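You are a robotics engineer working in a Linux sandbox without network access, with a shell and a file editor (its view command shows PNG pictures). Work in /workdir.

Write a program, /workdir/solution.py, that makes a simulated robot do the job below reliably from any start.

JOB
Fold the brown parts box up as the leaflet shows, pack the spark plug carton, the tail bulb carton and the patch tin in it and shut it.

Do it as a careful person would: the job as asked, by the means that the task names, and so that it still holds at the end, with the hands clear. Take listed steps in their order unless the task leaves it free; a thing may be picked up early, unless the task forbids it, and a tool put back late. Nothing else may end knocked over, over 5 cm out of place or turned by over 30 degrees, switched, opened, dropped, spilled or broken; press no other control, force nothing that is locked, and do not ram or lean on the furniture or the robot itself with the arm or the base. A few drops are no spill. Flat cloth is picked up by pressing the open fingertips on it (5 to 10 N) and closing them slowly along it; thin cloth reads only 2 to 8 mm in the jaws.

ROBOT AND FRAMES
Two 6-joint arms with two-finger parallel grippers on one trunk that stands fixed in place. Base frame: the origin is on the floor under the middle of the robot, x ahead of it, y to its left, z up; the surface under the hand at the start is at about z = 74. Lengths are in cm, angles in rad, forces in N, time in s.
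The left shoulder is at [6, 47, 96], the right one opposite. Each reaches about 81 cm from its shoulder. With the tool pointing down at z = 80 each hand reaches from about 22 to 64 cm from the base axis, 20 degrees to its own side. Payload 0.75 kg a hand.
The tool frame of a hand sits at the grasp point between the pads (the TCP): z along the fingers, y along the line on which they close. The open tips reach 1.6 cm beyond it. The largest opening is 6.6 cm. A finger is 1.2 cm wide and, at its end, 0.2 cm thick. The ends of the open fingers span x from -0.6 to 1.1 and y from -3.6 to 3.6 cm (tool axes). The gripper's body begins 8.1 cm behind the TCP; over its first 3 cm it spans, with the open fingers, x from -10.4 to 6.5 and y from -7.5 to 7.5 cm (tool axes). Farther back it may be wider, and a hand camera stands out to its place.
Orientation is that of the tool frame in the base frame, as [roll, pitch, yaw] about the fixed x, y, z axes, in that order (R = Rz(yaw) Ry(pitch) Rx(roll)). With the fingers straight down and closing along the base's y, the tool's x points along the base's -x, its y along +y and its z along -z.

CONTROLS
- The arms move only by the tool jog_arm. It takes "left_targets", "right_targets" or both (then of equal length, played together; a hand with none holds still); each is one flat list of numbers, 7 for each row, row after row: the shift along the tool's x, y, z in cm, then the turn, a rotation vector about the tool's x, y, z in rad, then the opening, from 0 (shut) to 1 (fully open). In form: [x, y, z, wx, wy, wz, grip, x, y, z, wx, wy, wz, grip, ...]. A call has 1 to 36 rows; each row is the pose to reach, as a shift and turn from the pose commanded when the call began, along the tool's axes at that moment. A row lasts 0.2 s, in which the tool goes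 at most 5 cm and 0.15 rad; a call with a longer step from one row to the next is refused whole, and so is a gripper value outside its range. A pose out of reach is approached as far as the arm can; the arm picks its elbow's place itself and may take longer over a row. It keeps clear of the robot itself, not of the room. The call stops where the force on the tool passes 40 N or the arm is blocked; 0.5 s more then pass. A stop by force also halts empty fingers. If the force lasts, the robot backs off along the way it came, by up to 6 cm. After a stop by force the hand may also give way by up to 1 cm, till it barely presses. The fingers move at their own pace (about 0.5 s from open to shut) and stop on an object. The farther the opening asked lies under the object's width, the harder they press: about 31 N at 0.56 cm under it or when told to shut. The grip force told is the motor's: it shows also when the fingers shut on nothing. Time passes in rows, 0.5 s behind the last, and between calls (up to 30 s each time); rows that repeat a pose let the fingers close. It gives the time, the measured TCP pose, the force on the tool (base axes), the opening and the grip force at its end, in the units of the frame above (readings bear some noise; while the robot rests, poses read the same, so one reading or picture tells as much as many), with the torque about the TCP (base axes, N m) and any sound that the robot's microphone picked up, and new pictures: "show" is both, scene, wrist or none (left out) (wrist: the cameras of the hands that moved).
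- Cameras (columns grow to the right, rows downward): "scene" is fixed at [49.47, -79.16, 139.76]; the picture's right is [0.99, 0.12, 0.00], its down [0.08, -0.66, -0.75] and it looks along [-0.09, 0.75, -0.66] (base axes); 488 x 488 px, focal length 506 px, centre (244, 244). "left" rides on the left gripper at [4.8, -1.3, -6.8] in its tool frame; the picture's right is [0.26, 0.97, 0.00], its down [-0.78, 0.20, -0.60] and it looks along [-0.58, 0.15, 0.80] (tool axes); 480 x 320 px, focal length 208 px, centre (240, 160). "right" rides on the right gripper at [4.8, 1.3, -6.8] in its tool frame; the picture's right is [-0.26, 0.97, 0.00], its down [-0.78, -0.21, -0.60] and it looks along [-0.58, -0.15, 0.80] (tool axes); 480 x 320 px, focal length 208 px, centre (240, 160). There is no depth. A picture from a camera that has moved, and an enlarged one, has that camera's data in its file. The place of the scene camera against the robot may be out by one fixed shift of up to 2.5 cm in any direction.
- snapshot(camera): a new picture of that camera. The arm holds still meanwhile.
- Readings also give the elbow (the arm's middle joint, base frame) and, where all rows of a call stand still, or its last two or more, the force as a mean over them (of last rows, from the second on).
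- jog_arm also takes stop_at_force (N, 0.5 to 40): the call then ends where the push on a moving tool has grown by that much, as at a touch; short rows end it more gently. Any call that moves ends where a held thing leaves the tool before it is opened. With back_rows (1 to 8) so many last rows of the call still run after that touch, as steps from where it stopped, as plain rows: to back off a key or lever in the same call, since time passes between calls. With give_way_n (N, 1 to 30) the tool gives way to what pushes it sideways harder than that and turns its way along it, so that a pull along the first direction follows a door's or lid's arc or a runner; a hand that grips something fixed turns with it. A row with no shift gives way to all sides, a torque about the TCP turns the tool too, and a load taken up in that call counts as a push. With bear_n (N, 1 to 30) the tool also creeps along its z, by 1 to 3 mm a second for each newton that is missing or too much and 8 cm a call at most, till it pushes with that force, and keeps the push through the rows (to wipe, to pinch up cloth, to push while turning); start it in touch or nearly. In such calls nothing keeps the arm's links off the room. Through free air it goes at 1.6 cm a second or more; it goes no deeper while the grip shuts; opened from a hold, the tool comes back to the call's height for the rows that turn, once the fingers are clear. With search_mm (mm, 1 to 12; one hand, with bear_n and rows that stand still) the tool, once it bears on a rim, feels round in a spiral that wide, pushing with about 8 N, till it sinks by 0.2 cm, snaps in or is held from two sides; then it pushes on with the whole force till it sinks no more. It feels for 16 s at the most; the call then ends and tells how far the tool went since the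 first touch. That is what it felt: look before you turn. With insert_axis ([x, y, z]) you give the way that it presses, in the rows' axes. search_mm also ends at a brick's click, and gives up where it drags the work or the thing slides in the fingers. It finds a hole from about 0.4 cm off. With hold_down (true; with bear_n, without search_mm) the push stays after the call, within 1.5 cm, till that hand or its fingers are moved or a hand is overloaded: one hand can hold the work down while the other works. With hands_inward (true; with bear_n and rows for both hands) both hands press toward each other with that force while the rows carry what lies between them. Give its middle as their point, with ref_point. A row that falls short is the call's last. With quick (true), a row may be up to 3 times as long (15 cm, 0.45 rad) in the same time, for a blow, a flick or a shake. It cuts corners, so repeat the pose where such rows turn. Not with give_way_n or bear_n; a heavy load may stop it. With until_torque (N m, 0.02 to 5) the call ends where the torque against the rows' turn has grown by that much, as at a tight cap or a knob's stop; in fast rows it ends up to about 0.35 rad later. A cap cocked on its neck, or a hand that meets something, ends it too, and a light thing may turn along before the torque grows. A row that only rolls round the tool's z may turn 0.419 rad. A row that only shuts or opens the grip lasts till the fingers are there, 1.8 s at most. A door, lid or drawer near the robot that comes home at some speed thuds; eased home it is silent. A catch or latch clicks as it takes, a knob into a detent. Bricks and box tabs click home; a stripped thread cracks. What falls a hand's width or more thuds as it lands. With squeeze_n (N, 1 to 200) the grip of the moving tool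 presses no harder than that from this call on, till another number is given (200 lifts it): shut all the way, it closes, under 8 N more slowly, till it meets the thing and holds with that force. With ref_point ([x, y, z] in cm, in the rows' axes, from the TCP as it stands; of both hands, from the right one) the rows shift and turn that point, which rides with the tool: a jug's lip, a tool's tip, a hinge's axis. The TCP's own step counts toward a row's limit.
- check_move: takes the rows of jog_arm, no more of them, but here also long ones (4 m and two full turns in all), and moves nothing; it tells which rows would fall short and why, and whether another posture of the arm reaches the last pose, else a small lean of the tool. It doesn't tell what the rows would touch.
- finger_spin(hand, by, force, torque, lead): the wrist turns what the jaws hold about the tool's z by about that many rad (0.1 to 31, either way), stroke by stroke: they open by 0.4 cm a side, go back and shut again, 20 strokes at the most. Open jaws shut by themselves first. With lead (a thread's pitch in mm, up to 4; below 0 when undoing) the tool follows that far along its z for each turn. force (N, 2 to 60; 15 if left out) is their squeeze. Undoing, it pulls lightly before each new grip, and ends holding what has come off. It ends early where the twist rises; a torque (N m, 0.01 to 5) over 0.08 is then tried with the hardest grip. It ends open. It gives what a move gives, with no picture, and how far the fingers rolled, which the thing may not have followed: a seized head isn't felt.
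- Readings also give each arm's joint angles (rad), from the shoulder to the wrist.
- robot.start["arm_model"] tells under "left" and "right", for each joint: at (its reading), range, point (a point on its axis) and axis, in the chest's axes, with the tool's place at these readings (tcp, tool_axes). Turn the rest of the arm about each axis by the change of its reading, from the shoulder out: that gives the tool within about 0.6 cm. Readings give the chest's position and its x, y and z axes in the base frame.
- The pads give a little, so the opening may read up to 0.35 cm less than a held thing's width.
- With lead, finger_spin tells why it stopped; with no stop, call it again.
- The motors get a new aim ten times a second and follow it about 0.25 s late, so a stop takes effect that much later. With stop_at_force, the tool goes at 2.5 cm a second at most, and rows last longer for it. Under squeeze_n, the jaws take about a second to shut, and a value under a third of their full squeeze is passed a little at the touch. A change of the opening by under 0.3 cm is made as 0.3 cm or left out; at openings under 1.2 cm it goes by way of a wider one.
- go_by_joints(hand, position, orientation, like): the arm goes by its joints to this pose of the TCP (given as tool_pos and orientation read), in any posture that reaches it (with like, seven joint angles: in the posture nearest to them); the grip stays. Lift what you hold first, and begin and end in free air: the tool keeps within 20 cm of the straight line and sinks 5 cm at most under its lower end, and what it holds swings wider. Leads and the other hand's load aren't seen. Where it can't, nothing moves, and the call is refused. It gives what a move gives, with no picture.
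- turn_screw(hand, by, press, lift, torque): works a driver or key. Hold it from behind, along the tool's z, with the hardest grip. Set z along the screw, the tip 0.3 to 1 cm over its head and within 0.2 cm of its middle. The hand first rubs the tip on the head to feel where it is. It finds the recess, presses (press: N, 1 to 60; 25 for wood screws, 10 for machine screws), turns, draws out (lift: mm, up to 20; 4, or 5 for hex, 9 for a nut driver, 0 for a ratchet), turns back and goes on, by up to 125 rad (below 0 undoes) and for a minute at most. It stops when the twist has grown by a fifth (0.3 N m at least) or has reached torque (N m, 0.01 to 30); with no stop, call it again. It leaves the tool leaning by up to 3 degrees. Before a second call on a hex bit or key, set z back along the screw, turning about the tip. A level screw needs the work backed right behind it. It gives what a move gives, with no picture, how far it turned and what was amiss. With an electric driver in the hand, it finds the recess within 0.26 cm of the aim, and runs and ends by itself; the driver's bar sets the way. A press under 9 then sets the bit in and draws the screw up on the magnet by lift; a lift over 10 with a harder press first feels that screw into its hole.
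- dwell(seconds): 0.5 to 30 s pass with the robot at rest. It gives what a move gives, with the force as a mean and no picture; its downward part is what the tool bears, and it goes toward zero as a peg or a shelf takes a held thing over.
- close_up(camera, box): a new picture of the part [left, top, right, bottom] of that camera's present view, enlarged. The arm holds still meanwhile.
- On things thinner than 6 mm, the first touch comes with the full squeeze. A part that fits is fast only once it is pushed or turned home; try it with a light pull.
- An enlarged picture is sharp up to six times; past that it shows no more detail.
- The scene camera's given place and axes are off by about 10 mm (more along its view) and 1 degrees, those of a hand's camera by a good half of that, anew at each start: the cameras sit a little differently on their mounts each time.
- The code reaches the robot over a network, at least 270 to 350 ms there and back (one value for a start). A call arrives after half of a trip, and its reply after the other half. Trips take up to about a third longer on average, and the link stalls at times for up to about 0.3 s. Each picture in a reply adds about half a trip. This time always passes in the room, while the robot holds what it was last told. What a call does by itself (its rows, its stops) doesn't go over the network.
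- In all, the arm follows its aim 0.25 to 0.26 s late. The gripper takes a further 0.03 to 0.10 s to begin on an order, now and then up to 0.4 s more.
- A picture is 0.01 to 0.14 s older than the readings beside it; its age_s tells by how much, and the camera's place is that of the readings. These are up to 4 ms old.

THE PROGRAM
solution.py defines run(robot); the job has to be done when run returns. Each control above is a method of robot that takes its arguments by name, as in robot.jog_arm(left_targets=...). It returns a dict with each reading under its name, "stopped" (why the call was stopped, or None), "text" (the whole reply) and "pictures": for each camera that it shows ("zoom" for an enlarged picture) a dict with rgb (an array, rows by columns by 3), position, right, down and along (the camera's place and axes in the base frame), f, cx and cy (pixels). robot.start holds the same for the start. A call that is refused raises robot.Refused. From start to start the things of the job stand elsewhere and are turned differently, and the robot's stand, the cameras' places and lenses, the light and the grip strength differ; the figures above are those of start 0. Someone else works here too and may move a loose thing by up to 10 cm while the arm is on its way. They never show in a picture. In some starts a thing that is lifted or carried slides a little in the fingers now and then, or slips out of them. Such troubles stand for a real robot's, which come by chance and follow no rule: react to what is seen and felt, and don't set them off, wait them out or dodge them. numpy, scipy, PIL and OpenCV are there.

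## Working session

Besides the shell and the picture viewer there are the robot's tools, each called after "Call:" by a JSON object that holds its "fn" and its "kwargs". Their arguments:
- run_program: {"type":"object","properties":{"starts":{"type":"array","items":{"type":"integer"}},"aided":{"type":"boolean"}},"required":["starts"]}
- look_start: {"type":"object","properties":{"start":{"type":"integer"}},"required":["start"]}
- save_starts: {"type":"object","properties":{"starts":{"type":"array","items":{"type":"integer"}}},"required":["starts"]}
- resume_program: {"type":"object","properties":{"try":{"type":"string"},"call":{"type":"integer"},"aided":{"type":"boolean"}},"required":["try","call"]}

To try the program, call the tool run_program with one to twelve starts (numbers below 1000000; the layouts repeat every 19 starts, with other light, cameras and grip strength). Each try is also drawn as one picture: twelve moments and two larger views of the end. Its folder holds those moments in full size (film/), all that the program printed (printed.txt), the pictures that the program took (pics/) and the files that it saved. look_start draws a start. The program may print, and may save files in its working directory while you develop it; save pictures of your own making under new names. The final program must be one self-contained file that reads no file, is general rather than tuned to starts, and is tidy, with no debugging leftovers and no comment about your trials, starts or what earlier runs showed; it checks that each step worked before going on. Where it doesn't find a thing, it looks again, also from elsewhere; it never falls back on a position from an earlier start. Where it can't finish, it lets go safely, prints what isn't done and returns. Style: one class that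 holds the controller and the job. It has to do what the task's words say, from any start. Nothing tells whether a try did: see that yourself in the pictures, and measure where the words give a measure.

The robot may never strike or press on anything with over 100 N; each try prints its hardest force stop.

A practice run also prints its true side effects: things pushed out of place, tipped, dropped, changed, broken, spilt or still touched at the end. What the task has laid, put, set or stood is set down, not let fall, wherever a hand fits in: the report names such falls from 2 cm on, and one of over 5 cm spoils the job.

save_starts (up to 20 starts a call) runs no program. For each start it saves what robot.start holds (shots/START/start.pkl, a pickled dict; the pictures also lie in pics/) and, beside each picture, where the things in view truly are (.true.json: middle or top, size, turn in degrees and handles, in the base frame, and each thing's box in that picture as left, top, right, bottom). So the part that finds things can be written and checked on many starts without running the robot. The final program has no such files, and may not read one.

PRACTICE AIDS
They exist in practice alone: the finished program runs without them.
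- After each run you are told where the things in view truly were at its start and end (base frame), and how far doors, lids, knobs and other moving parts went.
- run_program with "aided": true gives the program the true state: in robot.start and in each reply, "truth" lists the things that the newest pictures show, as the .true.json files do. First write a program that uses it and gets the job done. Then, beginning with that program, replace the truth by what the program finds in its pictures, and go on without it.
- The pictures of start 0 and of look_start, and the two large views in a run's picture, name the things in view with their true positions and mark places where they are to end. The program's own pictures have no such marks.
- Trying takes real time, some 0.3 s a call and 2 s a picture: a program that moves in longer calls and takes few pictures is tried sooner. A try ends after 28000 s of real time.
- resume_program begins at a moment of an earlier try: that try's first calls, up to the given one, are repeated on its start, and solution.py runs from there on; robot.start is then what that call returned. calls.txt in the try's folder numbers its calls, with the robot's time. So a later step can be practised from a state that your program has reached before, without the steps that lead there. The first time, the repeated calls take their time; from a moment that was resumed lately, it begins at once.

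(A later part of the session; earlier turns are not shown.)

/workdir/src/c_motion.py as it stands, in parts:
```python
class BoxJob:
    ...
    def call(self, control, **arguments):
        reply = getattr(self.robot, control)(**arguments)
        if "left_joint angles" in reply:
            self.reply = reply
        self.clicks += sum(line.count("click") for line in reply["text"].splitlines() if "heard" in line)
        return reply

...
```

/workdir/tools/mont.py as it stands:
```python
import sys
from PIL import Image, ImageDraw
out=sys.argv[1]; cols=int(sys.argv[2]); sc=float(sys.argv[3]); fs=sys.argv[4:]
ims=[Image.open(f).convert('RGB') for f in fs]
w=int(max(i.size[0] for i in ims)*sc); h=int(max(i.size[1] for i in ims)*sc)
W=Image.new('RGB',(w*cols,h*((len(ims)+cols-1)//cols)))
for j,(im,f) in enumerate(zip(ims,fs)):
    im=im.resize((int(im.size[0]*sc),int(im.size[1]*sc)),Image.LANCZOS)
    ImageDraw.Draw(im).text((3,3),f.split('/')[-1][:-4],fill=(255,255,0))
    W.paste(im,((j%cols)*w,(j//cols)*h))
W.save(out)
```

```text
truly, at the start (base frame, cm): brown parts box middle [45.1, 3.0, 74.1], turned -168.0 degrees; spark plug carton middle [37.4, 37.3, 75.2], turned -154.0 degrees; brown parts box inside top [45.2, 2.8, 74.3], turned -168.0 degrees; tail bulb carton middle [46.9, 32.5, 75.3], turned -95.0 degrees; patch tin middle [31.0, -23.9, 75.0], turned 3.0 degrees; brown parts box right side middle [33.2, 0.5, 74.1], turned to 0.0 degrees (shut 90.0, open 0.0); brown parts box right back ear middle [35.2, -9.4, 74.1], turned to 0.0 degrees (shut 90.0, open 0.0); brown parts box inner wall middle [41.9, 18.6, 74.1], turned to -0.0 degrees (shut 90.0, open 0.0); brown parts box back wall middle [47.2, -7.1, 74.1], turned to -0.0 degrees (shut 90.0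, open 0.0); brown parts box wall top middle [42.5, 15.8, 74.1], turned to -0.0 degrees (shut 90.0, open 0.0); brown parts box right front ear middle [31.1, 10.6, 74.1], turned to -0.0 degrees (shut 90.0, open 0.0); brown parts box front wall middle [43.1, 13.0, 74.1], turned to -0.0 degrees (shut 90.0, open 0.0); brown parts box right lid wing middle [38.3, -19.1, 74.1], turned to 0.0 degrees (shut 90.0, open 0.0); brown parts box lid middle [49.1, -16.6, 74.1], turned to 0.0 degrees (shut 90.0, open 0.0); brown parts box left front ear middle [55.0, 15.4, 74.1], turned to -0.0 degrees (shut 90.0, open 0.0); brown parts box left side middle [57.1, 5.4, 74.1], turned to 0.0 degrees (shut 90.0, open 0.0)
truly, at the end (base frame, cm): brown parts box inside top [40.6, 0.3, 74.3], turned 180.0 degrees; brown parts box wall top middle [40.7, 7.9, 79.3], turned to 81.4 degrees (shut 90.0, open 0.0)
truly, parts that move: brown parts box right side turns from 90 (shut) to 0 (open) degrees: 0 at the start, 0 to 148.4 on the way, 90 at the end; brown parts box right back ear turns from 90 (shut) to 0 (open) degrees: 0 at the start, -34.4 to 151.5 on the way, 89.7 at the end; brown parts box inner wall turns from 90 (shut) to 0 (open) degrees: -0 at the start, -1.2 to 107.2 on the way, 97.7 at the end; brown parts box back wall turns from 90 (shut) to 0 (open) degrees: -0 at the start, -1.5 to 90.5 on the way, 90.2 at the end; brown parts box wall top turns from 90 (shut) to 0 (open) degrees: -0 at the start, -0 to 98.2 on the way, 81.4 at the end; brown parts box right front ear turns from 90 (shut) to 0 (open) degrees: -0 at the start, -34.4 to 151.5 on the way, 89.6 at the end; brown parts box front wall turns from 90 (shut) to 0 (open) degrees: -0 at the start, -1.8 to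 90.6 on the way, 89.5 at the end; brown parts box right lid wing turns from 90 (shut) to 0 (open) degrees: 0 at the start, 0 to 159.6 on the way, 93.1 at the end
38 calibrate; 77 clear_table; 249 fold_sides; 320 fold_ears; 367 fold_front; 509 fold_lid_flaps; 546 raise_back; 621 pack; 662 shut; END back=90? lid=92? flap=88? nw=93? fw=94? box(40.6,0.5,180)t0

start 4: the program ran to its end; ended at 2173 s after 945 calls; force stops 1, the hardest at 41 N; side effects: none; picture: runs/080_start4/film.png
truly, at the start (base frame, cm): brown parts box middle [46.8, 9.3, 74.1], turned 155.0 degrees; spark plug carton middle [33.9, 34.6, 75.2], turned 39.0 degrees; brown parts box inside top [46.8, 9.1, 74.3], turned 155.0 degrees; tail bulb carton middle [43.3, 35.3, 75.3], turned -34.0 degrees; patch tin middle [54.6, -27.5, 75.0], turned -180.0 degrees; brown parts box right front ear middle [40.1, 23.7, 74.1], turned to -0.0 degrees (shut 90.0, open 0.0); brown parts box lid middle [38.4, -8.8, 74.1], turned to 0.0 degrees (shut 90.0, open 0.0); brown parts box right lid wing middle [28.2, -4.4, 74.1], turned to 0.0 degrees (shut 90.0, open 0.0); brown parts box back wall middle [42.5, 0.0, 74.1], turned to -0.0 degrees (shut 90.0, open 0.0); brown parts box right back ear middle [31.5, 5.2, 74.1], turned to 0.0 degrees (shut 90.0, open 0.0); brown parts box inner wall middle [53.6, 23.8, 74.1], turned to -0.0 degrees (shut 90.0, open 0.0); brown parts box right side middle [35.8, 14.4, 74.1], turned to 0.0 degrees (shut 90.0, open 0.0); brown parts box wall top middle [52.4, 21.2, 74.1], turned to -0.0 degrees (shut 90.0, open 0.0); brown parts box front wall middle [51.2, 18.6, 74.1], turned to -0.0 degrees (shut 90.0, open 0.0); brown parts box lid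 flap middle [34.5, -17.2, 74.1], turned to 0.0 degrees (shut 90.0, open 0.0); brown parts box left lid wing middle [48.4, -13.8, 74.1], turned to 0.0 degrees (shut 90.0, open 0.0)
truly, at the end (base frame, cm): brown parts box middle [40.0, 1.1, 74.1], turned -179.0 degrees; brown parts box inside top [40.0, 0.9, 74.3], turned -179.0 degrees; brown parts box right front ear middle [28.6, 11.1, 76.2], turned to -7.2 degrees (shut 90.0, open 0.0); brown parts box wall top middle [39.9, 8.5, 79.3], turned to 79.9 degrees (shut 90.0, open 0.0)
truly, parts that move: brown parts box right front ear turns from 90 (shut) to 0 (open) degrees: -0 at the start, -25.7 to -0 on the way, -7.2 at the end; brown parts box lid turns from 90 (shut) to 0 (open) degrees: 0 at the start, -0.7 to 91.3 on the way, 91.3 at the end; brown parts box right lid wing turns from 90 (shut) to 0 (open) degrees: 0 at the start, 0 to 170.5 on the way, 98.3 at the end; brown parts box back wall turns from 90 (shut) to 0 (open) degrees: -0 at the start, -2 to 91.3 on the way, 90.1 at the end; brown parts box right back ear turns from 90 (shut) to 0 (open) degrees: 0 at the start, -25.7 to 169.2 on the way, 169.2 at the end; brown parts box inner wall turns from 90 (shut) to 0 (open) degrees: -0 at the start, -0 to 104.9 on the way, 99.1 at the end; brown parts box right side turns from 90 (shut) to 0 (open) degrees: 0 at the start, 0 to 145.5 on the way, 59.6 at the end; brown parts box wall top turns from 90 (shut) to 0 (open) degrees: -0 at the start, -0.2 to 97.8 on the way, 79.9 at the end
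40 calibrate; 87 clear_table; 308 fold_sides; 387 fold_ears; 436 fold_front; 519 WITHDRAW the hand was stopped; 771 WITHDRAW the flap does not stay up; 784 fold_lid_flaps; 822 raise_back; 894 pack; 941 shut; END back=90? lid=91? flap=89? ns=60? nfe=-7 nbe=169? nw=98? fw=92? box(40.0,1.1,181)t0

start 5: the program ran to its end; ended at 843 s after 378 calls; force stops 4, the hardest at 48 N; side effects: none; picture: runs/080_start5/film.png
truly, at the start (base frame, cm): brown parts box middle [44.8, 17.2, 74.1], turned 150.0 degrees; spark plug carton middle [29.0, 36.6, 75.2], turned -131.0 degrees; brown parts box inside top [44.7, 17.0, 74.3], turned 150.0 degrees; tail bulb carton middle [54.2, 43.1, 75.3], turned -140.0 degrees; patch tin middle [48.5, -29.6, 75.0], turned -14.0 degrees; brown parts box right front ear middle [39.4, 32.1, 74.1], turned to -0.0 degrees (shut 90.0, open 0.0); brown parts box right side middle [34.2, 23.3, 74.1], turned to 0.0 degrees (shut 90.0, open 0.0); brown parts box lid middle [34.9, -0.1, 74.1], turned to 0.0 degrees (shut 90.0, open 0.0); brown parts box lid flap middle [30.2, -8.1, 74.1], turned to 0.0 degrees (shut 90.0, open 0.0); brown parts box right lid wing middle [25.0, 5.2, 74.1], turned to 0.0 degrees (shut 90.0, open 0.0); brown parts box wall top middle [51.4, 28.5, 74.1], turned to -0.0 degrees (shut 90.0, open 0.0); brown parts box inner wall middle [52.8, 31.0, 74.1], turned to -0.0 degrees (shut 90.0, open 0.0); brown parts box front wall middle [49.9, 26.0, 74.1], turned to -0.0 degrees (shut 90.0, open 0.0); brown parts box back wall middle [39.7, 8.3, 74.1], turned to -0.0 degrees (shut 90.0, open 0.0); brown parts box right back ear middle [29.2, 14.5, 74.1], turned to 0.0 degrees (shut 90.0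, open 0.0); brown parts box left lid wing middle [44.4, -5.9, 74.1], turned to 0.0 degrees (shut 90.0, open 0.0)
truly, at the end (base frame, cm): brown parts box middle [37.6, 1.2, 74.2], turned 179.0 degrees; spark plug carton middle [43.5, 47.5, 75.2], turned -180.0 degrees; brown parts box inside top [37.6, 1.0, 74.3], turned 179.0 degrees; tail bulb carton middle [54.2, 43.1, 75.3], turned -140.0 degrees; patch tin middle [44.7, -46.7, 75.0], turned 1.0 degrees; brown parts box lid flap middle [37.3, -28.0, 74.2], turned to 0.1 degrees (shut 90.0, open 0.0); brown parts box right lid wing middle [26.3, -18.9, 74.2], turned to 0.1 degrees (shut 90.0, open 0.0); brown parts box lid middle [37.4, -18.7, 74.1], turned to 0.9 degrees (shut 90.0, open 0.0); brown parts box inner wall middle [37.7, 17.2, 74.2], turned to -0.0 degrees (shut 90.0, open 0.0); brown parts box right front ear middle [27.4, 11.5, 76.7], turned to -8.5 degrees (shut 90.0, open 0.0); brown parts box wall top middle [37.7, 14.3, 74.2], turned to -0.0 degrees (shut 90.0, open 0.0); brown parts box left lid wing middle [48.6, -19.1, 74.2], turned to 0.1 degrees (shut 90.0, open 0.0); brown parts box right back ear middle [27.2, -8.8, 76.8], turned to -10.8 degrees (shut 90.0, open 0.0); brown parts box front wall middle [37.7, 11.4, 74.2], turned to 1.0 degrees (shut 90.0, open 0.0); brown parts box back wall middle [37.5, -9.0, 74.2], turned to -1.2 degrees (shut 90.0, open 0.0)
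truly, parts that move: brown parts box right front ear turns from 90 (shut) to 0 (open) degrees: -0 at the start, -27.1 to 0.2 on the way, -8.5 at the end; brown parts box right side turns from 90 (shut) to 0 (open) degrees: 0 at the start, 0 to 146 on the way, 86.2 at the end; brown parts box lid turns from 90 (shut) to 0 (open) degrees: 0 at the start, 0 to 3.5 on the way, 0.9 at the end; brown parts box lid flap turns from 90 (shut) to 0 (open) degrees: 0 at the start, 0 to 0.1 on the way, 0.1 at the end; brown parts box right lid wing turns from 90 (shut) to 0 (open) degrees: 0 at the start, 0 to 0.1 on the way, 0.1 at the end; brown parts box wall top turns from 90 (shut) to 0 (open) degrees: -0 at the start, -0 to -0 on the way, -0 at the end; brown parts box inner wall turns from 90 (shut) to 0 (open) degrees: -0 at the start, -0 to -0 on the way, -0 at the end; brown parts box front wall turns from 90 (shut) to 0 (open) degrees: -0 at the start, -0 to 1.2 on the way, 1 at the end
38 calibrate; 78 clear_table; 239 WITHDRAW the hand was stopped; 308 fold_sides; 330 WITHDRAW the hand was stopped; 350 WITHDRAW the hand was stopped; 370 WITHDRAW the hand was stopped; 377 FAILED fold_ears the hand was stopped ns=86? nfe=-8 nbe=-11 fs=81? box(37.6,1.2,179)t0

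start 6: the program ran to its end; ended at 1838 s after 782 calls; force stops 0; side effects: none; picture: runs/080_start6/film.png
truly, at the start (base frame, cm): brown parts box middle [47.3, 9.0, 74.1], turned 149.0 degrees; spark plug carton middle [37.5, 33.4, 75.2], turned 68.0 degrees; brown parts box inside top [47.2, 8.8, 74.3], turned 149.0 degrees; tail bulb carton middle [57.8, 36.1, 75.3], turned 88.0 degrees; patch tin middle [50.1, -28.6, 75.0], turned -137.0 degrees; brown parts box lid middle [37.2, -8.2, 74.1], turned to 0.0 degrees (shut 90.0, open 0.0); brown parts box right lid wing middle [27.4, -2.8, 74.1], turned to 0.0 degrees (shut 90.0, open 0.0); brown parts box lid flap middle [32.5, -16.2, 74.1], turned to 0.0 degrees (shut 90.0, open 0.0); brown parts box back wall middle [42.1, 0.2, 74.1], turned to -0.0 degrees (shut 90.0, open 0.0); brown parts box right back ear middle [31.6, 6.4, 74.1], turned to 0.0 degrees (shut 90.0, open 0.0); brown parts box left lid wing middle [46.6, -14.1, 74.1], turned to 0.0 degrees (shut 90.0, open 0.0); brown parts box right front ear middle [42.0, 24.0, 74.1], turned to -0.0 degrees (shut 90.0, open 0.0); brown parts box left back ear middle [52.7, -6.0, 74.1], turned to 0.0 degrees (shut 90.0, open 0.0); brown parts box right side middle [36.8, 15.2, 74.1], turned to 0.0 degrees (shut 90.0, open 0.0); brown parts box inner wall middle [55.4, 22.7, 74.1], turned to -0.0 degrees (shut 90.0, open 0.0); brown parts box wall top middle [54.0, 20.3, 74.1], turned to -0.0 degrees (shut 90.0, open 0.0)
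truly, at the end (base frame, cm): brown parts box wall top middle [40.2, 8.4, 79.3], turned to 80.1 degrees (shut 90.0, open 0.0)
truly, parts that move: brown parts box lid turns from 90 (shut) to 0 (open) degrees: 0 at the start, -0.5 to 89.1 on the way, 89.1 at the end; brown parts box right lid wing turns from 90 (shut) to 0 (open) degrees: 0 at the start, 0 to 170.1 on the way, 101.5 at the end; brown parts box lid flap turns from 90 (shut) to 0 (open) degrees: 0 at the start, 0 to 109.4 on the way, 91 at the end; brown parts box back wall turns from 90 (shut) to 0 (open) degrees: -0 at the start, -2.5 to 90.5 on the way, 90 at the end; brown parts box right back ear turns from 90 (shut) to 0 (open) degrees: 0 at the start, -34.7 to 151.3 on the way, 89.6 at the end; brown parts box left lid wing turns from 90 (shut) to 0 (open) degrees: 0 at the start, 0 to 158.1 on the way, 93.9 at the end; brown parts box right front ear turns from 90 (shut) to 0 (open) degrees: -0 at the start, -34.8 to 152 on the way, 89.6 at the end; brown parts box left back ear turns from 90 (shut) to 0 (open) degrees: 0 at the start, -17.1 to 148.6 on the way, 89.6 at the end
38 calibrate; 92 clear_table; 341 fold_sides; 417 fold_ears; 466 fold_front; 624 fold_lid_flaps; 658 raise_back; 733 pack; 778 shut; END back=90? lid=89? flap=91? nw=102? fw=94? box(40.2,1.0,181)t0

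start 7: the program ran to its end; ended at 1714 s after 722 calls; force stops 3, the hardest at 50 N; side effects: none; picture: runs/080_start7/film.png
truly, at the start (base frame, cm): brown parts box middle [39.2, 11.3, 74.1], turned -149.0 degrees; spark plug carton middle [32.6, 51.9, 75.2], turned 81.0 degrees; brown parts box inside top [39.3, 11.1, 74.3], turned -149.0 degrees; tail bulb carton middle [59.4, 38.6, 75.3], turned 76.0 degrees; patch tin middle [42.4, -25.3, 75.0], turned -12.0 degrees; brown parts box right back ear middle [33.9, -3.7, 74.1], turned to 0.0 degrees (shut 90.0, open 0.0); brown parts box right side middle [28.7, 5.1, 74.1], turned to 0.0 degrees (shut 90.0, open 0.0); brown parts box right lid wing middle [39.9, -11.8, 74.1], turned to 0.0 degrees (shut 90.0, open 0.0); brown parts box right front ear middle [23.5, 13.9, 74.1], turned to -0.0 degrees (shut 90.0, open 0.0); brown parts box back wall middle [44.4, 2.5, 74.1], turned to -0.0 degrees (shut 90.0, open 0.0); brown parts box inner wall middle [31.1, 25.0, 74.1], turned to -0.0 degrees (shut 90.0, open 0.0); brown parts box wall top middle [32.6, 22.6, 74.1], turned to -0.0 degrees (shut 90.0, open 0.0); brown parts box lid middle [49.4, -5.9, 74.1], turned to 0.0 degrees (shut 90.0, open 0.0); brown parts box left front ear middle [44.6, 26.3, 74.1], turned to -0.0 degrees (shut 90.0, open 0.0); brown parts box front wall middle [34.0, 20.1, 74.1], turned to -0.0 degrees (shut 90.0, open 0.0); brown parts box lid flap middle [54.1, -13.8, 74.1], turned to 0.0 degrees (shut 90.0, open 0.0)
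truly, at the end (base frame, cm): brown parts box middle [40.7, -0.1, 74.1], turned 178.0 degrees; brown parts box inside top [40.7, -0.2, 74.3], turned 178.0 degrees; brown parts box wall top middle [41.0, 7.3, 79.3], turned to 82.0 degrees (shut 90.0, open 0.0); brown parts box right back ear middle [33.7, -7.2, 76.7], turned to 89.6 degrees (shut 90.0, open 0.0)
truly, parts that move: brown parts box right back ear turns from 90 (shut) to 0 (open) degrees: 0 at the start, -19.9 to 151.1 on the way, 89.6 at the end; brown parts box right side turns from 90 (shut) to 0 (open) degrees: 0 at the start, 0 to 142.4 on the way, 89.3 at the end; brown parts box right lid wing turns from 90 (shut) to 0 (open) degrees: 0 at the start, 0 to 161.8 on the way, 94.7 at the end; brown parts box right front ear turns from 90 (shut) to 0 (open) degrees: -0 at the start, -17.2 to 149.6 on the way, 89.6 at the end; brown parts box back wall turns from 90 (shut) to 0 (open) degrees: -0 at the start, -1.5 to 90.5 on the way, 89.8 at the end; brown parts box inner wall turns from 90 (shut) to 0 (open) degrees: -0 at the start, -1.2 to 108.1 on the way, 97.1 at the end; brown parts box wall top turns from 90 (shut) to 0 (open) degrees: -0 at the start, -0 to 98.4 on the way, 82 at the end; brown parts box lid turns from 90 (shut) to 0 (open) degrees: 0 at the start, -0.4 to 91.5 on the way, 91.5 at the end
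46 calibrate; 76 clear_table; 285 fold_sides; 327 WITHDRAW the hand was stopped; 349 WITHDRAW the hand was stopped; 391 fold_ears; 437 fold_front; 482 WITHDRAW the hand was stopped; 562 fold_lid_flaps; 595 raise_back; 674 pack; 718 shut; END back=90? lid=92? flap=89? nw=95? fw=95? box(40.7,-0.1,178)t0

start 8: the program ran to its end; ended at 1616 s after 692 calls; force stops 2, the hardest at 45 N; side effects: none; picture: runs/080_start8/film.png
truly, at the start (base frame, cm): brown parts box middle [41.2, -2.1, 74.1], turned -157.0 degrees; spark plug carton middle [38.1, 38.7, 75.2], turned 15.0 degrees; brown parts box inside top [41.3, -2.2, 74.3], turned -157.0 degrees; tail bulb carton middle [47.7, 28.5, 75.3], turned -175.0 degrees; patch tin middle [49.1, -41.9, 75.0], turned 65.0 degrees; brown parts box right back ear middle [33.9, -16.1, 74.1], turned to 0.0 degrees (shut 90.0, open 0.0); brown parts box right side middle [29.9, -6.8, 74.1], turned to 0.0 degrees (shut 90.0, open 0.0); brown parts box back wall middle [45.1, -11.5, 74.1], turned to -0.0 degrees (shut 90.0, open 0.0); brown parts box right lid wing middle [38.7, -25.0, 74.1], turned to 0.0 degrees (shut 90.0, open 0.0); brown parts box inner wall middle [35.0, 12.7, 74.1], turned to -0.0 degrees (shut 90.0, open 0.0); brown parts box wall top middle [36.1, 10.0, 74.1], turned to -0.0 degrees (shut 90.0, open 0.0); brown parts box right front ear middle [26.0, 2.7, 74.1], turned to -0.0 degrees (shut 90.0, open 0.0); brown parts box front wall middle [37.2, 7.4, 74.1], turned to -0.0 degrees (shut 90.0, open 0.0); brown parts box lid middle [48.9, -20.4, 74.1], turned to 0.0 degrees (shut 90.0, open 0.0); brown parts box left front ear middle [48.5, 12.1, 74.1], turned to -0.0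 degrees (shut 90.0, open 0.0); brown parts box left back ear middle [56.4, -6.7, 74.1], turned to 0.0 degrees (shut 90.0, open 0.0)
truly, at the end (base frame, cm): brown parts box inside top [40.8, 0.4, 74.3], turned 180.0 degrees; brown parts box right front ear middle [34.1, 8.0, 76.7], turned to 89.6 degrees (shut 90.0, open 0.0)
truly, parts that move: brown parts box right back ear turns from 90 (shut) to 0 (open) degrees: 0 at the start, -27.9 to 151.4 on the way, 89.6 at the end; brown parts box right side turns from 90 (shut) to 0 (open) degrees: 0 at the start, 0 to 146.9 on the way, 89.5 at the end; brown parts box back wall turns from 90 (shut) to 0 (open) degrees: -0 at the start, -2.4 to 90.5 on the way, 89.7 at the end; brown parts box right lid wing turns from 90 (shut) to 0 (open) degrees: 0 at the start, 0 to 156.7 on the way, 91.4 at the end; brown parts box inner wall turns from 90 (shut) to 0 (open) degrees: -0 at the start, -1.2 to 107.3 on the way, 97.3 at the end; brown parts box wall top turns from 90 (shut) to 0 (open) degrees: -0 at the start, -0 to 98.2 on the way, 81.8 at the end; brown parts box right front ear turns from 90 (shut) to 0 (open) degrees: -0 at the start, -27.9 to 151.8 on the way, 89.6 at the end; brown parts box front wall turns from 90 (shut) to 0 (open) degrees: -0 at the start, -2.4 to 90.5 on the way, 89.5 at the end
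38 calibrate; 76 clear_table; 232 fold_sides; 307 fold_ears; 397 fold_front; 434 WITHDRAW the hand was stopped; 449 WITHDRAW the hand was stopped; 539 fold_lid_flaps; 574 raise_back; 643 pack; 688 shut; END back=90? lid=93? flap=87? nw=91? fw=95? box(40.8,0.6,180)t0

start 9: the program ran to its end; ended at 2173 s after 1029 calls; force stops 0; side effects: none; picture: runs/080_start9/film.png
truly, at the start (base frame, cm): brown parts box middle [43.6, 6.5, 74.1], turned -172.0 degrees; spark plug carton middle [57.2, 31.6, 75.2], turned 135.0 degrees; brown parts box inside top [43.7, 6.3, 74.3], turned -172.0 degrees; tail bulb carton middle [42.2, 47.0, 75.3], turned 47.0 degrees; patch tin middle [43.3, -35.9, 75.0], turned -130.0 degrees; brown parts box right back ear middle [33.0, -5.3, 74.1], turned to 0.0 degrees (shut 90.0, open 0.0); brown parts box right side middle [31.5, 4.8, 74.1], turned to 0.0 degrees (shut 90.0, open 0.0); brown parts box inner wall middle [41.4, 22.3, 74.1], turned to -0.0 degrees (shut 90.0, open 0.0); brown parts box right lid wing middle [35.5, -15.1, 74.1], turned to 0.0 degrees (shut 90.0, open 0.0); brown parts box wall top middle [41.8, 19.5, 74.1], turned to -0.0 degrees (shut 90.0, open 0.0); brown parts box right front ear middle [30.1, 14.9, 74.1], turned to -0.0 degrees (shut 90.0, open 0.0); brown parts box front wall middle [42.2, 16.6, 74.1], turned to -0.0 degrees (shut 90.0, open 0.0); brown parts box back wall middle [45.1, -3.6, 74.1], turned to -0.0 degrees (shut 90.0, open 0.0); brown parts box lid middle [46.5, -13.2, 74.1], turned to 0.0 degrees (shut 90.0, open 0.0); brown parts box left front ear middle [54.3, 18.4, 74.1], turned to -0.0 degrees (shut 90.0, open 0.0); brown parts box lid flap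 middle [47.8, -22.4, 74.1], turned to 0.0 degrees (shut 90.0, open 0.0)
truly, at the end (base frame, cm): brown parts box middle [37.0, -2.5, 74.2], turned 179.0 degrees; spark plug carton middle [54.9, 46.3, 75.2], turned 179.0 degrees; brown parts box inside top [37.0, -2.7, 74.3], turned 179.0 degrees; tail bulb carton middle [42.2, 47.0, 75.3], turned 47.0 degrees; patch tin middle [43.3, -47.8, 75.0], turned -180.0 degrees; brown parts box lid flap middle [36.5, -31.7, 74.2], turned to 1.0 degrees (shut 90.0, open 0.0); brown parts box right lid wing middle [25.5, -22.5, 74.2], turned to 0.1 degrees (shut 90.0, open 0.0); brown parts box lid middle [36.7, -22.4, 74.1], turned to 0.0 degrees (shut 90.0, open 0.0); brown parts box left lid wing middle [47.8, -22.9, 74.2], turned to 0.3 degrees (shut 90.0, open 0.0); brown parts box back wall middle [36.9, -12.7, 74.2], turned to -0.0 degrees (shut 90.0, open 0.0); brown parts box wall top middle [37.2, 8.3, 78.5], turned to 33.5 degrees (shut 90.0, open 0.0); brown parts box inner wall middle [37.2, 6.0, 79.8], turned to 72.8 degrees (shut 90.0, open 0.0)
truly, parts that move: brown parts box right back ear turns from 90 (shut) to 0 (open) degrees: 0 at the start, -18.2 to 151.4 on the way, 86.5 at the end; brown parts box right side turns from 90 (shut) to 0 (open) degrees: 0 at the start, 0 to 143.3 on the way, 81.6 at the end; brown parts box inner wall turns from 90 (shut) to 0 (open) degrees: -0 at the start, -1.2 to 121.8 on the way, 72.8 at the end; brown parts box right lid wing turns from 90 (shut) to 0 (open) degrees: 0 at the start, 0 to 0.1 on the way, 0.1 at the end; brown parts box wall top turns from 90 (shut) to 0 (open) degrees: -0 at the start, -0.1 to 61.1 on the way, 33.5 at the end; brown parts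 box right front ear turns from 90 (shut) to 0 (open) degrees: -0 at the start, -18.3 to 150.5 on the way, 87.5 at the end; brown parts box front wall turns from 90 (shut) to 0 (open) degrees: -0 at the start, -2.5 to 90.9 on the way, 52 at the end; brown parts box back wall turns from 90 (shut) to 0 (open) degrees: -0 at the start, -3.4 to 1.7 on the way, -0 at the end
38 calibrate; 66 clear_table; 247 fold_sides; 309 fold_ears; 562 WITHDRAW the front wall does not lock; 779 WITHDRAW the front wall does not lock; 1025 WITHDRAW the front wall does not lock; 1028 FAILED fold_front the front wall does not lock front=52? top=34 inner=73 ns=82? nfe=88? nbe=86 fs=85? ffe=88? fbe=86? box(37.0,-2.5,179)t0

start 10: the program ran to its end; ended at 1817 s after 749 calls; force stops 0; side effects: none; picture: runs/080_start10/film.png
truly, at the start (base frame, cm): brown parts box middle [44.5, -3.0, 74.1], turned 15.0 degrees; spark plug carton middle [59.0, 29.3, 75.2], turned 5.0 degrees; brown parts box inside top [44.4, -2.9, 74.3], turned 15.0 degrees; tail bulb carton middle [40.6, 37.1, 75.3], turned -39.0 degrees; patch tin middle [52.8, -35.8, 75.0], turned 39.0 degrees; brown parts box left lid wing middle [28.4, 13.6, 74.1], turned to 0.0 degrees (shut 90.0, open 0.0); brown parts box lid middle [39.2, 16.2, 74.1], turned to 0.0 degrees (shut 90.0, open 0.0); brown parts box left back ear middle [30.0, 3.6, 74.1], turned to 0.0 degrees (shut 90.0, open 0.0); brown parts box left side middle [32.7, -6.2, 74.1], turned to 0.0 degrees (shut 90.0, open 0.0); brown parts box left front ear middle [35.4, -16.1, 74.1], turned to -0.0 degrees (shut 90.0, open 0.0); brown parts box lid flap middle [36.8, 25.1, 74.1], turned to 0.0 degrees (shut 90.0, open 0.0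); brown parts box back wall middle [41.8, 6.9, 74.1], turned to -0.0 degrees (shut 90.0, open 0.0); brown parts box front wall middle [47.1, -12.9, 74.1], turned to -0.0 degrees (shut 90.0, open 0.0); brown parts box wall top middle [47.9, -15.7, 74.1], turned to -0.0 degrees (shut 90.0, open 0.0); brown parts box right lid wing middle [49.9, 19.4, 74.1], turned to 0.0 degrees (shut 90.0, open 0.0); brown parts box inner wall middle [48.7, -18.4, 74.1], turned to -0.0 degrees (shut 90.0, open 0.0)
truly, at the end (base frame, cm): brown parts box middle [41.1, -0.5, 74.1], turned 0.0 degrees; spark plug carton middle [41.8, 0.7, 75.5], turned -90.0 degrees; brown parts box inside top [41.1, -0.3, 74.3], turned 0.0 degrees; tail bulb carton middle [46.1, 1.0, 75.6], turned -90.0 degrees; patch tin middle [36.7, 1.1, 75.3], turned 91.0 degrees
truly, parts that move: brown parts box left lid wing turns from 90 (shut) to 0 (open) degrees: 0 at the start, 0 to 162.1 on the way, 94.8 at the end; brown parts box lid turns from 90 (shut) to 0 (open) degrees: 0 at the start, -0.5 to 92.7 on the way, 92.7 at the end; brown parts box left back ear turns from 90 (shut) to 0 (open) degrees: 0 at the start, -40.4 to 151.4 on the way, 89.5 at the end; brown parts box left side turns from 90 (shut) to 0 (open) degrees: 0 at the start, 0 to 149.8 on the way, 90.1 at the end; brown parts box left front ear turns from 90 (shut) to 0 (open) degrees: -0 at the start, -40.4 to 151.4 on the way, 89.6 at the end; brown parts box lid flap turns from 90 (shut) to 0 (open) degrees: 0 at the start, 0 to 109.8 on the way, 87 at the end; brown parts box back wall turns from 90 (shut) to 0 (open) degrees: -0 at the start, -1.7 to 90.5 on the way, 87.5 at the end; brown parts box front wall turns from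 90 (shut) to 0 (open) degrees: -0 at the start, -1.3 to 90.6 on the way, 89.5 at the end
38 calibrate; 81 clear_table; 258 fold_sides; 324 fold_ears; 427 fold_front; 592 fold_lid_flaps; 626 raise_back; 702 pack; 745 shut; END back=88? lid=93? flap=87? nw=95? fw=90? box(41.1,0.5,180)t0

start 12: the program ran to its end; ended at 1406 s after 546 calls; force stops 1, the hardest at 40 N; side effects: none; picture: runs/080_start12/film.png
truly, at the start (base frame, cm): brown parts box middle [41.5, -5.8, 74.1], turned 8.0 degrees; spark plug carton middle [27.4, 33.5, 75.2], turned -8.0 degrees; brown parts box inside top [41.5, -5.7, 74.3], turned 8.0 degrees; tail bulb carton middle [54.2, 29.2, 75.3], turned 81.0 degrees; patch tin middle [33.5, -41.6, 75.0], turned 3.0 degrees; brown parts box front wall middle [42.9, -16.0, 74.1], turned to -0.0 degrees (shut 90.0, open 0.0); brown parts box wall top middle [43.3, -18.8, 74.1], turned to -0.0 degrees (shut 90.0, open 0.0); brown parts box inner wall middle [43.7, -21.6, 74.1], turned to -0.0 degrees (shut 90.0, open 0.0); brown parts box left front ear middle [30.8, -17.6, 74.1], turned to -0.0 degrees (shut 90.0, open 0.0); brown parts box left side middle [29.4, -7.5, 74.1], turned to 0.0 degrees (shut 90.0, open 0.0); brown parts box left lid wing middle [27.7, 12.7, 74.1], turned to 0.0 degrees (shut 90.0, open 0.0); brown parts box lid middle [38.8, 13.9, 74.1], turned to 0.0 degrees (shut 90.0, open 0.0); brown parts box right front ear middle [55.0, -14.3, 74.1], turned to -0.0 degrees (shut 90.0, open 0.0); brown parts box lid flap middle [37.6, 23.1, 74.1], turned to 0.0 degrees (shut 90.0, open 0.0); brown parts box right side middle [53.6, -4.2, 74.1], turned to 0.0 degrees (shut 90.0, open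 0.0); brown parts box left back ear middle [28.1, 2.6, 74.1], turned to 0.0 degrees (shut 90.0, open 0.0)
truly, at the end (base frame, cm): brown parts box middle [37.1, -1.4, 74.2], turned 0.0 degrees; spark plug carton middle [43.9, 47.0, 75.2], turned 0.0 degrees; brown parts box inside top [37.1, -1.3, 74.3], turned 0.0 degrees; tail bulb carton middle [53.8, 46.8, 75.3], turned -179.0 degrees; patch tin middle [44.0, -47.0, 75.0], turned 0.0 degrees; brown parts box lid flap middle [37.1, 27.7, 74.2], turned to 0.1 degrees (shut 90.0, open 0.0); brown parts box left lid wing middle [25.9, 18.8, 74.2], turned to 0.1 degrees (shut 90.0, open 0.0); brown parts box lid middle [37.1, 18.5, 74.1], turned to 0.0 degrees (shut 90.0, open 0.0); brown parts box inner wall middle [37.1, -17.4, 74.2], turned to 0.0 degrees (shut 90.0, open 0.0); brown parts box wall top middle [37.1, -14.6, 74.2], turned to -0.0 degrees (shut 90.0, open 0.0); brown parts box left front ear middle [25.7, -11.1, 76.7], turned to -36.0 degrees (shut 90.0, open 0.0); brown parts box right lid wing middle [48.2, 18.8, 74.2], turned to 0.1 degrees (shut 90.0, open 0.0); brown parts box left back ear middle [25.8, 8.2, 76.7], turned to -35.3 degrees (shut 90.0, open 0.0); brown parts box front wall middle [37.1, -11.7, 74.2], turned to 0.0 degrees (shut 90.0, open 0.0); brown parts box back wall middle [37.1, 8.8, 74.2], turned to -0.0 degrees (shut 90.0, open 0.0)
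truly, parts that move: brown parts box front wall turns from 90 (shut) to 0 (open) degrees: -0 at the start, -0 to 0.2 on the way, 0 at the end; brown parts box wall top turns from 90 (shut) to 0 (open) degrees: -0 at the start, -0 to -0 on the way, -0 at the end; brown parts box inner wall turns from 90 (shut) to 0 (open) degrees: -0 at the start, -0 to -0 on the way, 0 at the end; brown parts box left front ear turns from 90 (shut) to 0 (open) degrees: -0 at the start, -63.9 to -0 on the way, -36 at the end; brown parts box left side turns from 90 (shut) to 0 (open) degrees: 0 at the start, 0 to 156.3 on the way, 89.7 at the end; brown parts box left lid wing turns from 90 (shut) to 0 (open) degrees: 0 at the start, 0 to 0.1 on the way, 0.1 at the end; brown parts box lid turns from 90 (shut) to 0 (open) degrees: 0 at the start, -0.1 to 0 on the way, 0 at the end; brown parts box right front ear turns from 90 (shut) to 0 (open) degrees: -0 at the start, -13.8 to 0.1 on the way, -1.3 at the end
36 calibrate; 80 clear_table; 232 WITHDRAW the near side does not stay up; 335 WITHDRAW the hand was stopped; 479 fold_sides; 501 WITHDRAW a place is out of reach; 520 WITHDRAW a place is out of reach; 538 WITHDRAW a place is out of reach; 545 FAILED fold_ears a place is out of reach ns=90? nfe=-36 nbe=-35 fs=83? box(37.1,1.4,180)t0
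```

```bash
cd /workdir; for s in 0 1 4 5 12; do echo "#### $s"; sed -n '/done fold_sides/,/done fold_ears\|FAILED/p' runs/080_start$s/log.txt | grep -v "File\|Trace" | cut -c1-200 | head -14; done
```

```text
#### 0
278 done fold_sides ns=84 nfe=-9 nbe=-9 fs=84 ffe=-2 fbe=-2 box(37.4,11.1,183)t0
278 saved fold_sides
278 ==  fold_ears t=624
291 look () moved 1.3 pose [ 37.4   1.1 180.4] err [-0.19 -0.1  -0.56] share 0.96 [152] ns=84/84 nfe=-9/-9 nbe=-9/-9 fs=84/84 ffe=-4/-2
296 look ('near front ear',) moved 0.1 pose [ 37.5   1.1 180.3] err [ 0.02 -0.08 -0.67] share 0.99 [202] ns=84/84 nfe=112/-9 nbe=-9/-9 fs=86/84 ffe=-4/-2
305 look ('far front ear',) moved 0.2 pose [ 37.4   1.1 180.4] err [-0.13 -0.11 -0.58] share 0.93 [249] ns=85/84 nfe=112/-9 nbe=-9/-9 fs=85/84 ffe=-4/-2
319 look ('near back ear',) moved 0.2 pose [ 37.5   1.1 180. ] err [-0.1  -0.13 -0.03] share 0.98 [172] ns=84/84 nfe=112/-9 nbe=-9/-9 fs=86/84 ffe=88/87
330 look ('far back ear',) moved 0.2 pose [ 37.3   1.1 179.8] err [-0.17 -0.15 -0.16] share 0.97 [237] ns=85/85 nfe=112/-9 nbe=87/88 fs=85/84 ffe=88/87 fbe=-3/-2
340 done fold_ears ns=85 nfe=-9 nbe=88 fs=85 ffe=87 fbe=87 box(37.5,1.2,180)t0
#### 1
240 done fold_sides ns=83 nfe=-6 nbe=-6 fs=86 ffe=-9 fbe=-9 box(37.1,10.7,180)t0
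240 saved fold_sides
240 ==  fold_ears t=557
253 look () moved 1.6 pose [ 37.6   1.3 178.7] err [-0.01  0.56  0.68] share 1.00 [238] ns=83/83 nfe=-4/-6 nbe=-5/-6 fs=87/85 ffe=-8/-9 fbe=-8/-9
258 look ('near front ear',) moved 0.1 pose [ 37.6   1.3 178.7] err [0.02 0.6  0.69] share 1.00 [246] ns=84/83 nfe=104/-6 nbe=-6/-6 fs=87/85 ffe=-9/-9 fbe=-9/-9
267 look ('far front ear',) moved 0.1 pose [ 37.5   1.3 178.7] err [-0.07  0.6   0.75] share 0.90 [262] ns=84/83 nfe=104/-6 nbe=-6/-6 fs=86/85 ffe=-9/-9 fbe=-8/-9
284 look ('near back ear',) moved 0.2 pose [ 37.6   1.5 179. ] err [0.08 0.79 1.  ] share 0.99 [225] ns=84/83 nfe=104/-6 nbe=-6/-6 fs=87/86 ffe=85/87 fbe=-9/-9
294 look ('far back ear',) moved 0.2 pose [ 37.5   1.5 179.3] err [-0.15  0.67  1.3 ] share 0.91 [334] ns=85/84 nfe=104/-6 nbe=88/87 fs=87/86 ffe=86/87 fbe=-9/-9
304 done fold_ears ns=84 nfe=-6 nbe=87 fs=86 ffe=87 fbe=87 box(37.6,0.8,178)t0
#### 4
308 done fold_sides ns=84 nfe=-10 nbe=-10 fs=85 ffe=-11 fbe=-11 box(37.4,11.2,181)t0
308 saved fold_sides
308 ==  fold_ears t=676
322 look () moved 2.6 pose [ 37.4   2.5 179.8] err [ 0.54 -0.16 -0.25] share 0.99 [166] ns=84/84 nfe=-10/-10 nbe=-8/-10 fs=86/85 ffe=-10/-11 fbe=-10/-11
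336 look () moved 0.4 pose [ 37.1   0.3 179.6] err [ 0.52 -0.16 -0.38] share 0.98 [185] ns=84/84 nfe=-10/-10 nbe=-8/-10 fs=86/85 ffe=-10/-11 fbe=-10/-11
342 look ('near front ear',) moved 0.0 pose [ 37.1   0.4 179.6] err [ 0.53 -0.15 -0.37] share 1.00 [241] ns=84/84 nfe=104/-10 nbe=-8/-10 fs=86/85 ffe=-11/-11 fbe=-10/-11
351 look ('far front ear',) moved 0.0 pose [ 37.1   0.3 179.7] err [ 0.51 -0.17 -0.35] share 0.90 [259] ns=84/84 nfe=104/-10 nbe=-9/-10 fs=86/85 ffe=-11/-11 fbe=-10/-11
365 look ('near back ear',) moved 0.2 pose [ 37.1   0.5 179.7] err [ 0.6  -0.11 -0.31] share 0.96 [183] ns=84/84 nfe=104/-10 nbe=-9/-10 fs=89/85 ffe=87/87 fbe=-10/-11
376 look ('far back ear',) moved 0.0 pose [ 37.1   0.5 179.6] err [ 0.58 -0.1  -0.37] share 0.91 [265] ns=86/85 nfe=104/-10 nbe=88/88 fs=86/85 ffe=87/87 fbe=-10/-11
387 done fold_ears ns=85 nfe=-10 nbe=88 fs=86 ffe=87 fbe=87 box(36.4,0.6,180)t0
#### 5
308 done fold_sides ns=85 nfe=-11 nbe=-11 fs=82 box(37.4,10.8,181)t0
308 saved fold_sides
308 ==  fold_ears t=682
319 look () moved 1.3 pose [ 37.4   1.  179.1] err [-0.17 -0.39 -0.88] share 0.99 [200] ns=86/85 nfe=-10/-11 nbe=-10/-11 fs=83/81
326 look ('near front ear',) moved 0.1 pose [ 37.4   1.  179. ] err [-0.08 -0.34 -1.02] share 1.00 [201] ns=86/85 nfe=-40/-11 nbe=-10/-11 fs=83/81
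330 STOPPED stopped in row 3 (left hand): the force on the tool passed its limit a [[-0.4, 1.6, 6.2], [-1.7, -2.3, 5.4]]
330 WITHDRAW back=-4 lid=3 ns=91 nfe=-12 nbe=-11 fs=81? box(37.6,1.2,180)t1
<run_path>.Miss: the hand was stopped

338 look () moved 0.2 pose [ 37.5   0.8 178.9] err [-0.11 -0.4  -1.11] share 0.89 [172] ns=87/86 nfe=-39/-8 nbe=-10/-11 fs=83/81
345 look ('near front ear',) moved 0.3 pose [ 37.7   0.6 178.8] err [ 0.11 -0.63 -1.21] share 0.97 [190] ns=86/86 nfe=-40/-8 nbe=-10/-11 fs=84/81
349 NOTE left hand out of reach, approached as far as the arm can: row 1 (row 1: joint 6 at its end (1 is at the shoulder); short
350 STOPPED stopped in row 3 (left hand): the force on the tool passed its limit a [[0.1, -0.1, 6.3], [-0.8, -1.4, 6.0]]
350 WITHDRAW back=-5 lid=4 ns=98 nfe=-8 nbe=-11 fs=81? box(37.6,1.2,179)t1
#### 12
479 done fold_sides ns=92 nfe=-35 nbe=-35 fs=83 box(36.6,11.8,182)t0
479 saved fold_sides
479 ==  fold_ears t=1234
491 look () moved 1.4 pose [ 37.4   1.3 179.7] err [ 0.25 -0.22 -0.33] share 0.94 [136] ns=95/92 nfe=5/-35 nbe=-0/-35 fs=85/83
496 look ('near front ear',) moved 0.1 pose [ 37.5   1.3 179.6] err [ 0.28 -0.19 -0.36] share 0.98 [205] ns=94/92 nfe=-36/-35 nbe=-0/-35 fs=85/83
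501 WITHDRAW ns=92 nfe=-36 nbe=-35 fs=83? box(37.2,1.5,180)t0
<run_path>.Miss: a place is out of reach

509 look () moved 0.2 pose [ 37.3   1.4 179.5] err [ 0.23 -0.19 -0.52] share 0.99 [220] ns=92/92 nfe=-36/-36 nbe=0/-35 fs=84/83
515 look ('near front ear',) moved 0.2 pose [ 37.4   1.2 179.5] err [ 0.32 -0.4  -0.54] share 0.99 [235] ns=92/92 nfe=-36/-36 nbe=1/-35 fs=84/83
520 WITHDRAW ns=91 nfe=-37 nbe=-35 fs=83? box(37.1,1.6,180)t0
<run_path>.Miss: a place is out of reach

528 look () moved 0.2 pose [ 37.4   1.3 179.5] err [ 0.16 -0.25 -0.49] share 0.99 [221] ns=91/90 nfe=-36/-36 nbe=0/-35 fs=84/83
```

```bash
cd /workdir; cat > tools/at.py <<'EOF'
# at.py run call... : picture files taken by the looks that ended at these calls
import sys,glob,os
def files(run):
    R='/workdir/runs/'+run
    calls=[int(l.split()[0]) for l in open(R+'/calls.txt') if l.split()[3] in('snapshot','close_up')]
    fs=sorted((f for f in glob.glob(R+'/pics/*.png') if not os.path.basename(f).startswith('000')),key=lambda f:int(os.path.basename(f).split('_')[0]))
    return dict(zip(calls[-len(fs):],fs))
if __name__=='__main__':
    at=files(sys.argv[1])
    print(' '.join(at[n] for c in sys.argv[2:] for n in (int(c)-1,int(c)) if n in at))
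EOF
python3 tools/mont.py /tmp/m1.png 4 .8 $(python3 tools/at.py 080_start1 258 267)  $(python3 tools/at.py 080_start5 326) $(python3 tools/at.py 080_start12 496)
```

```text
(no output)
```

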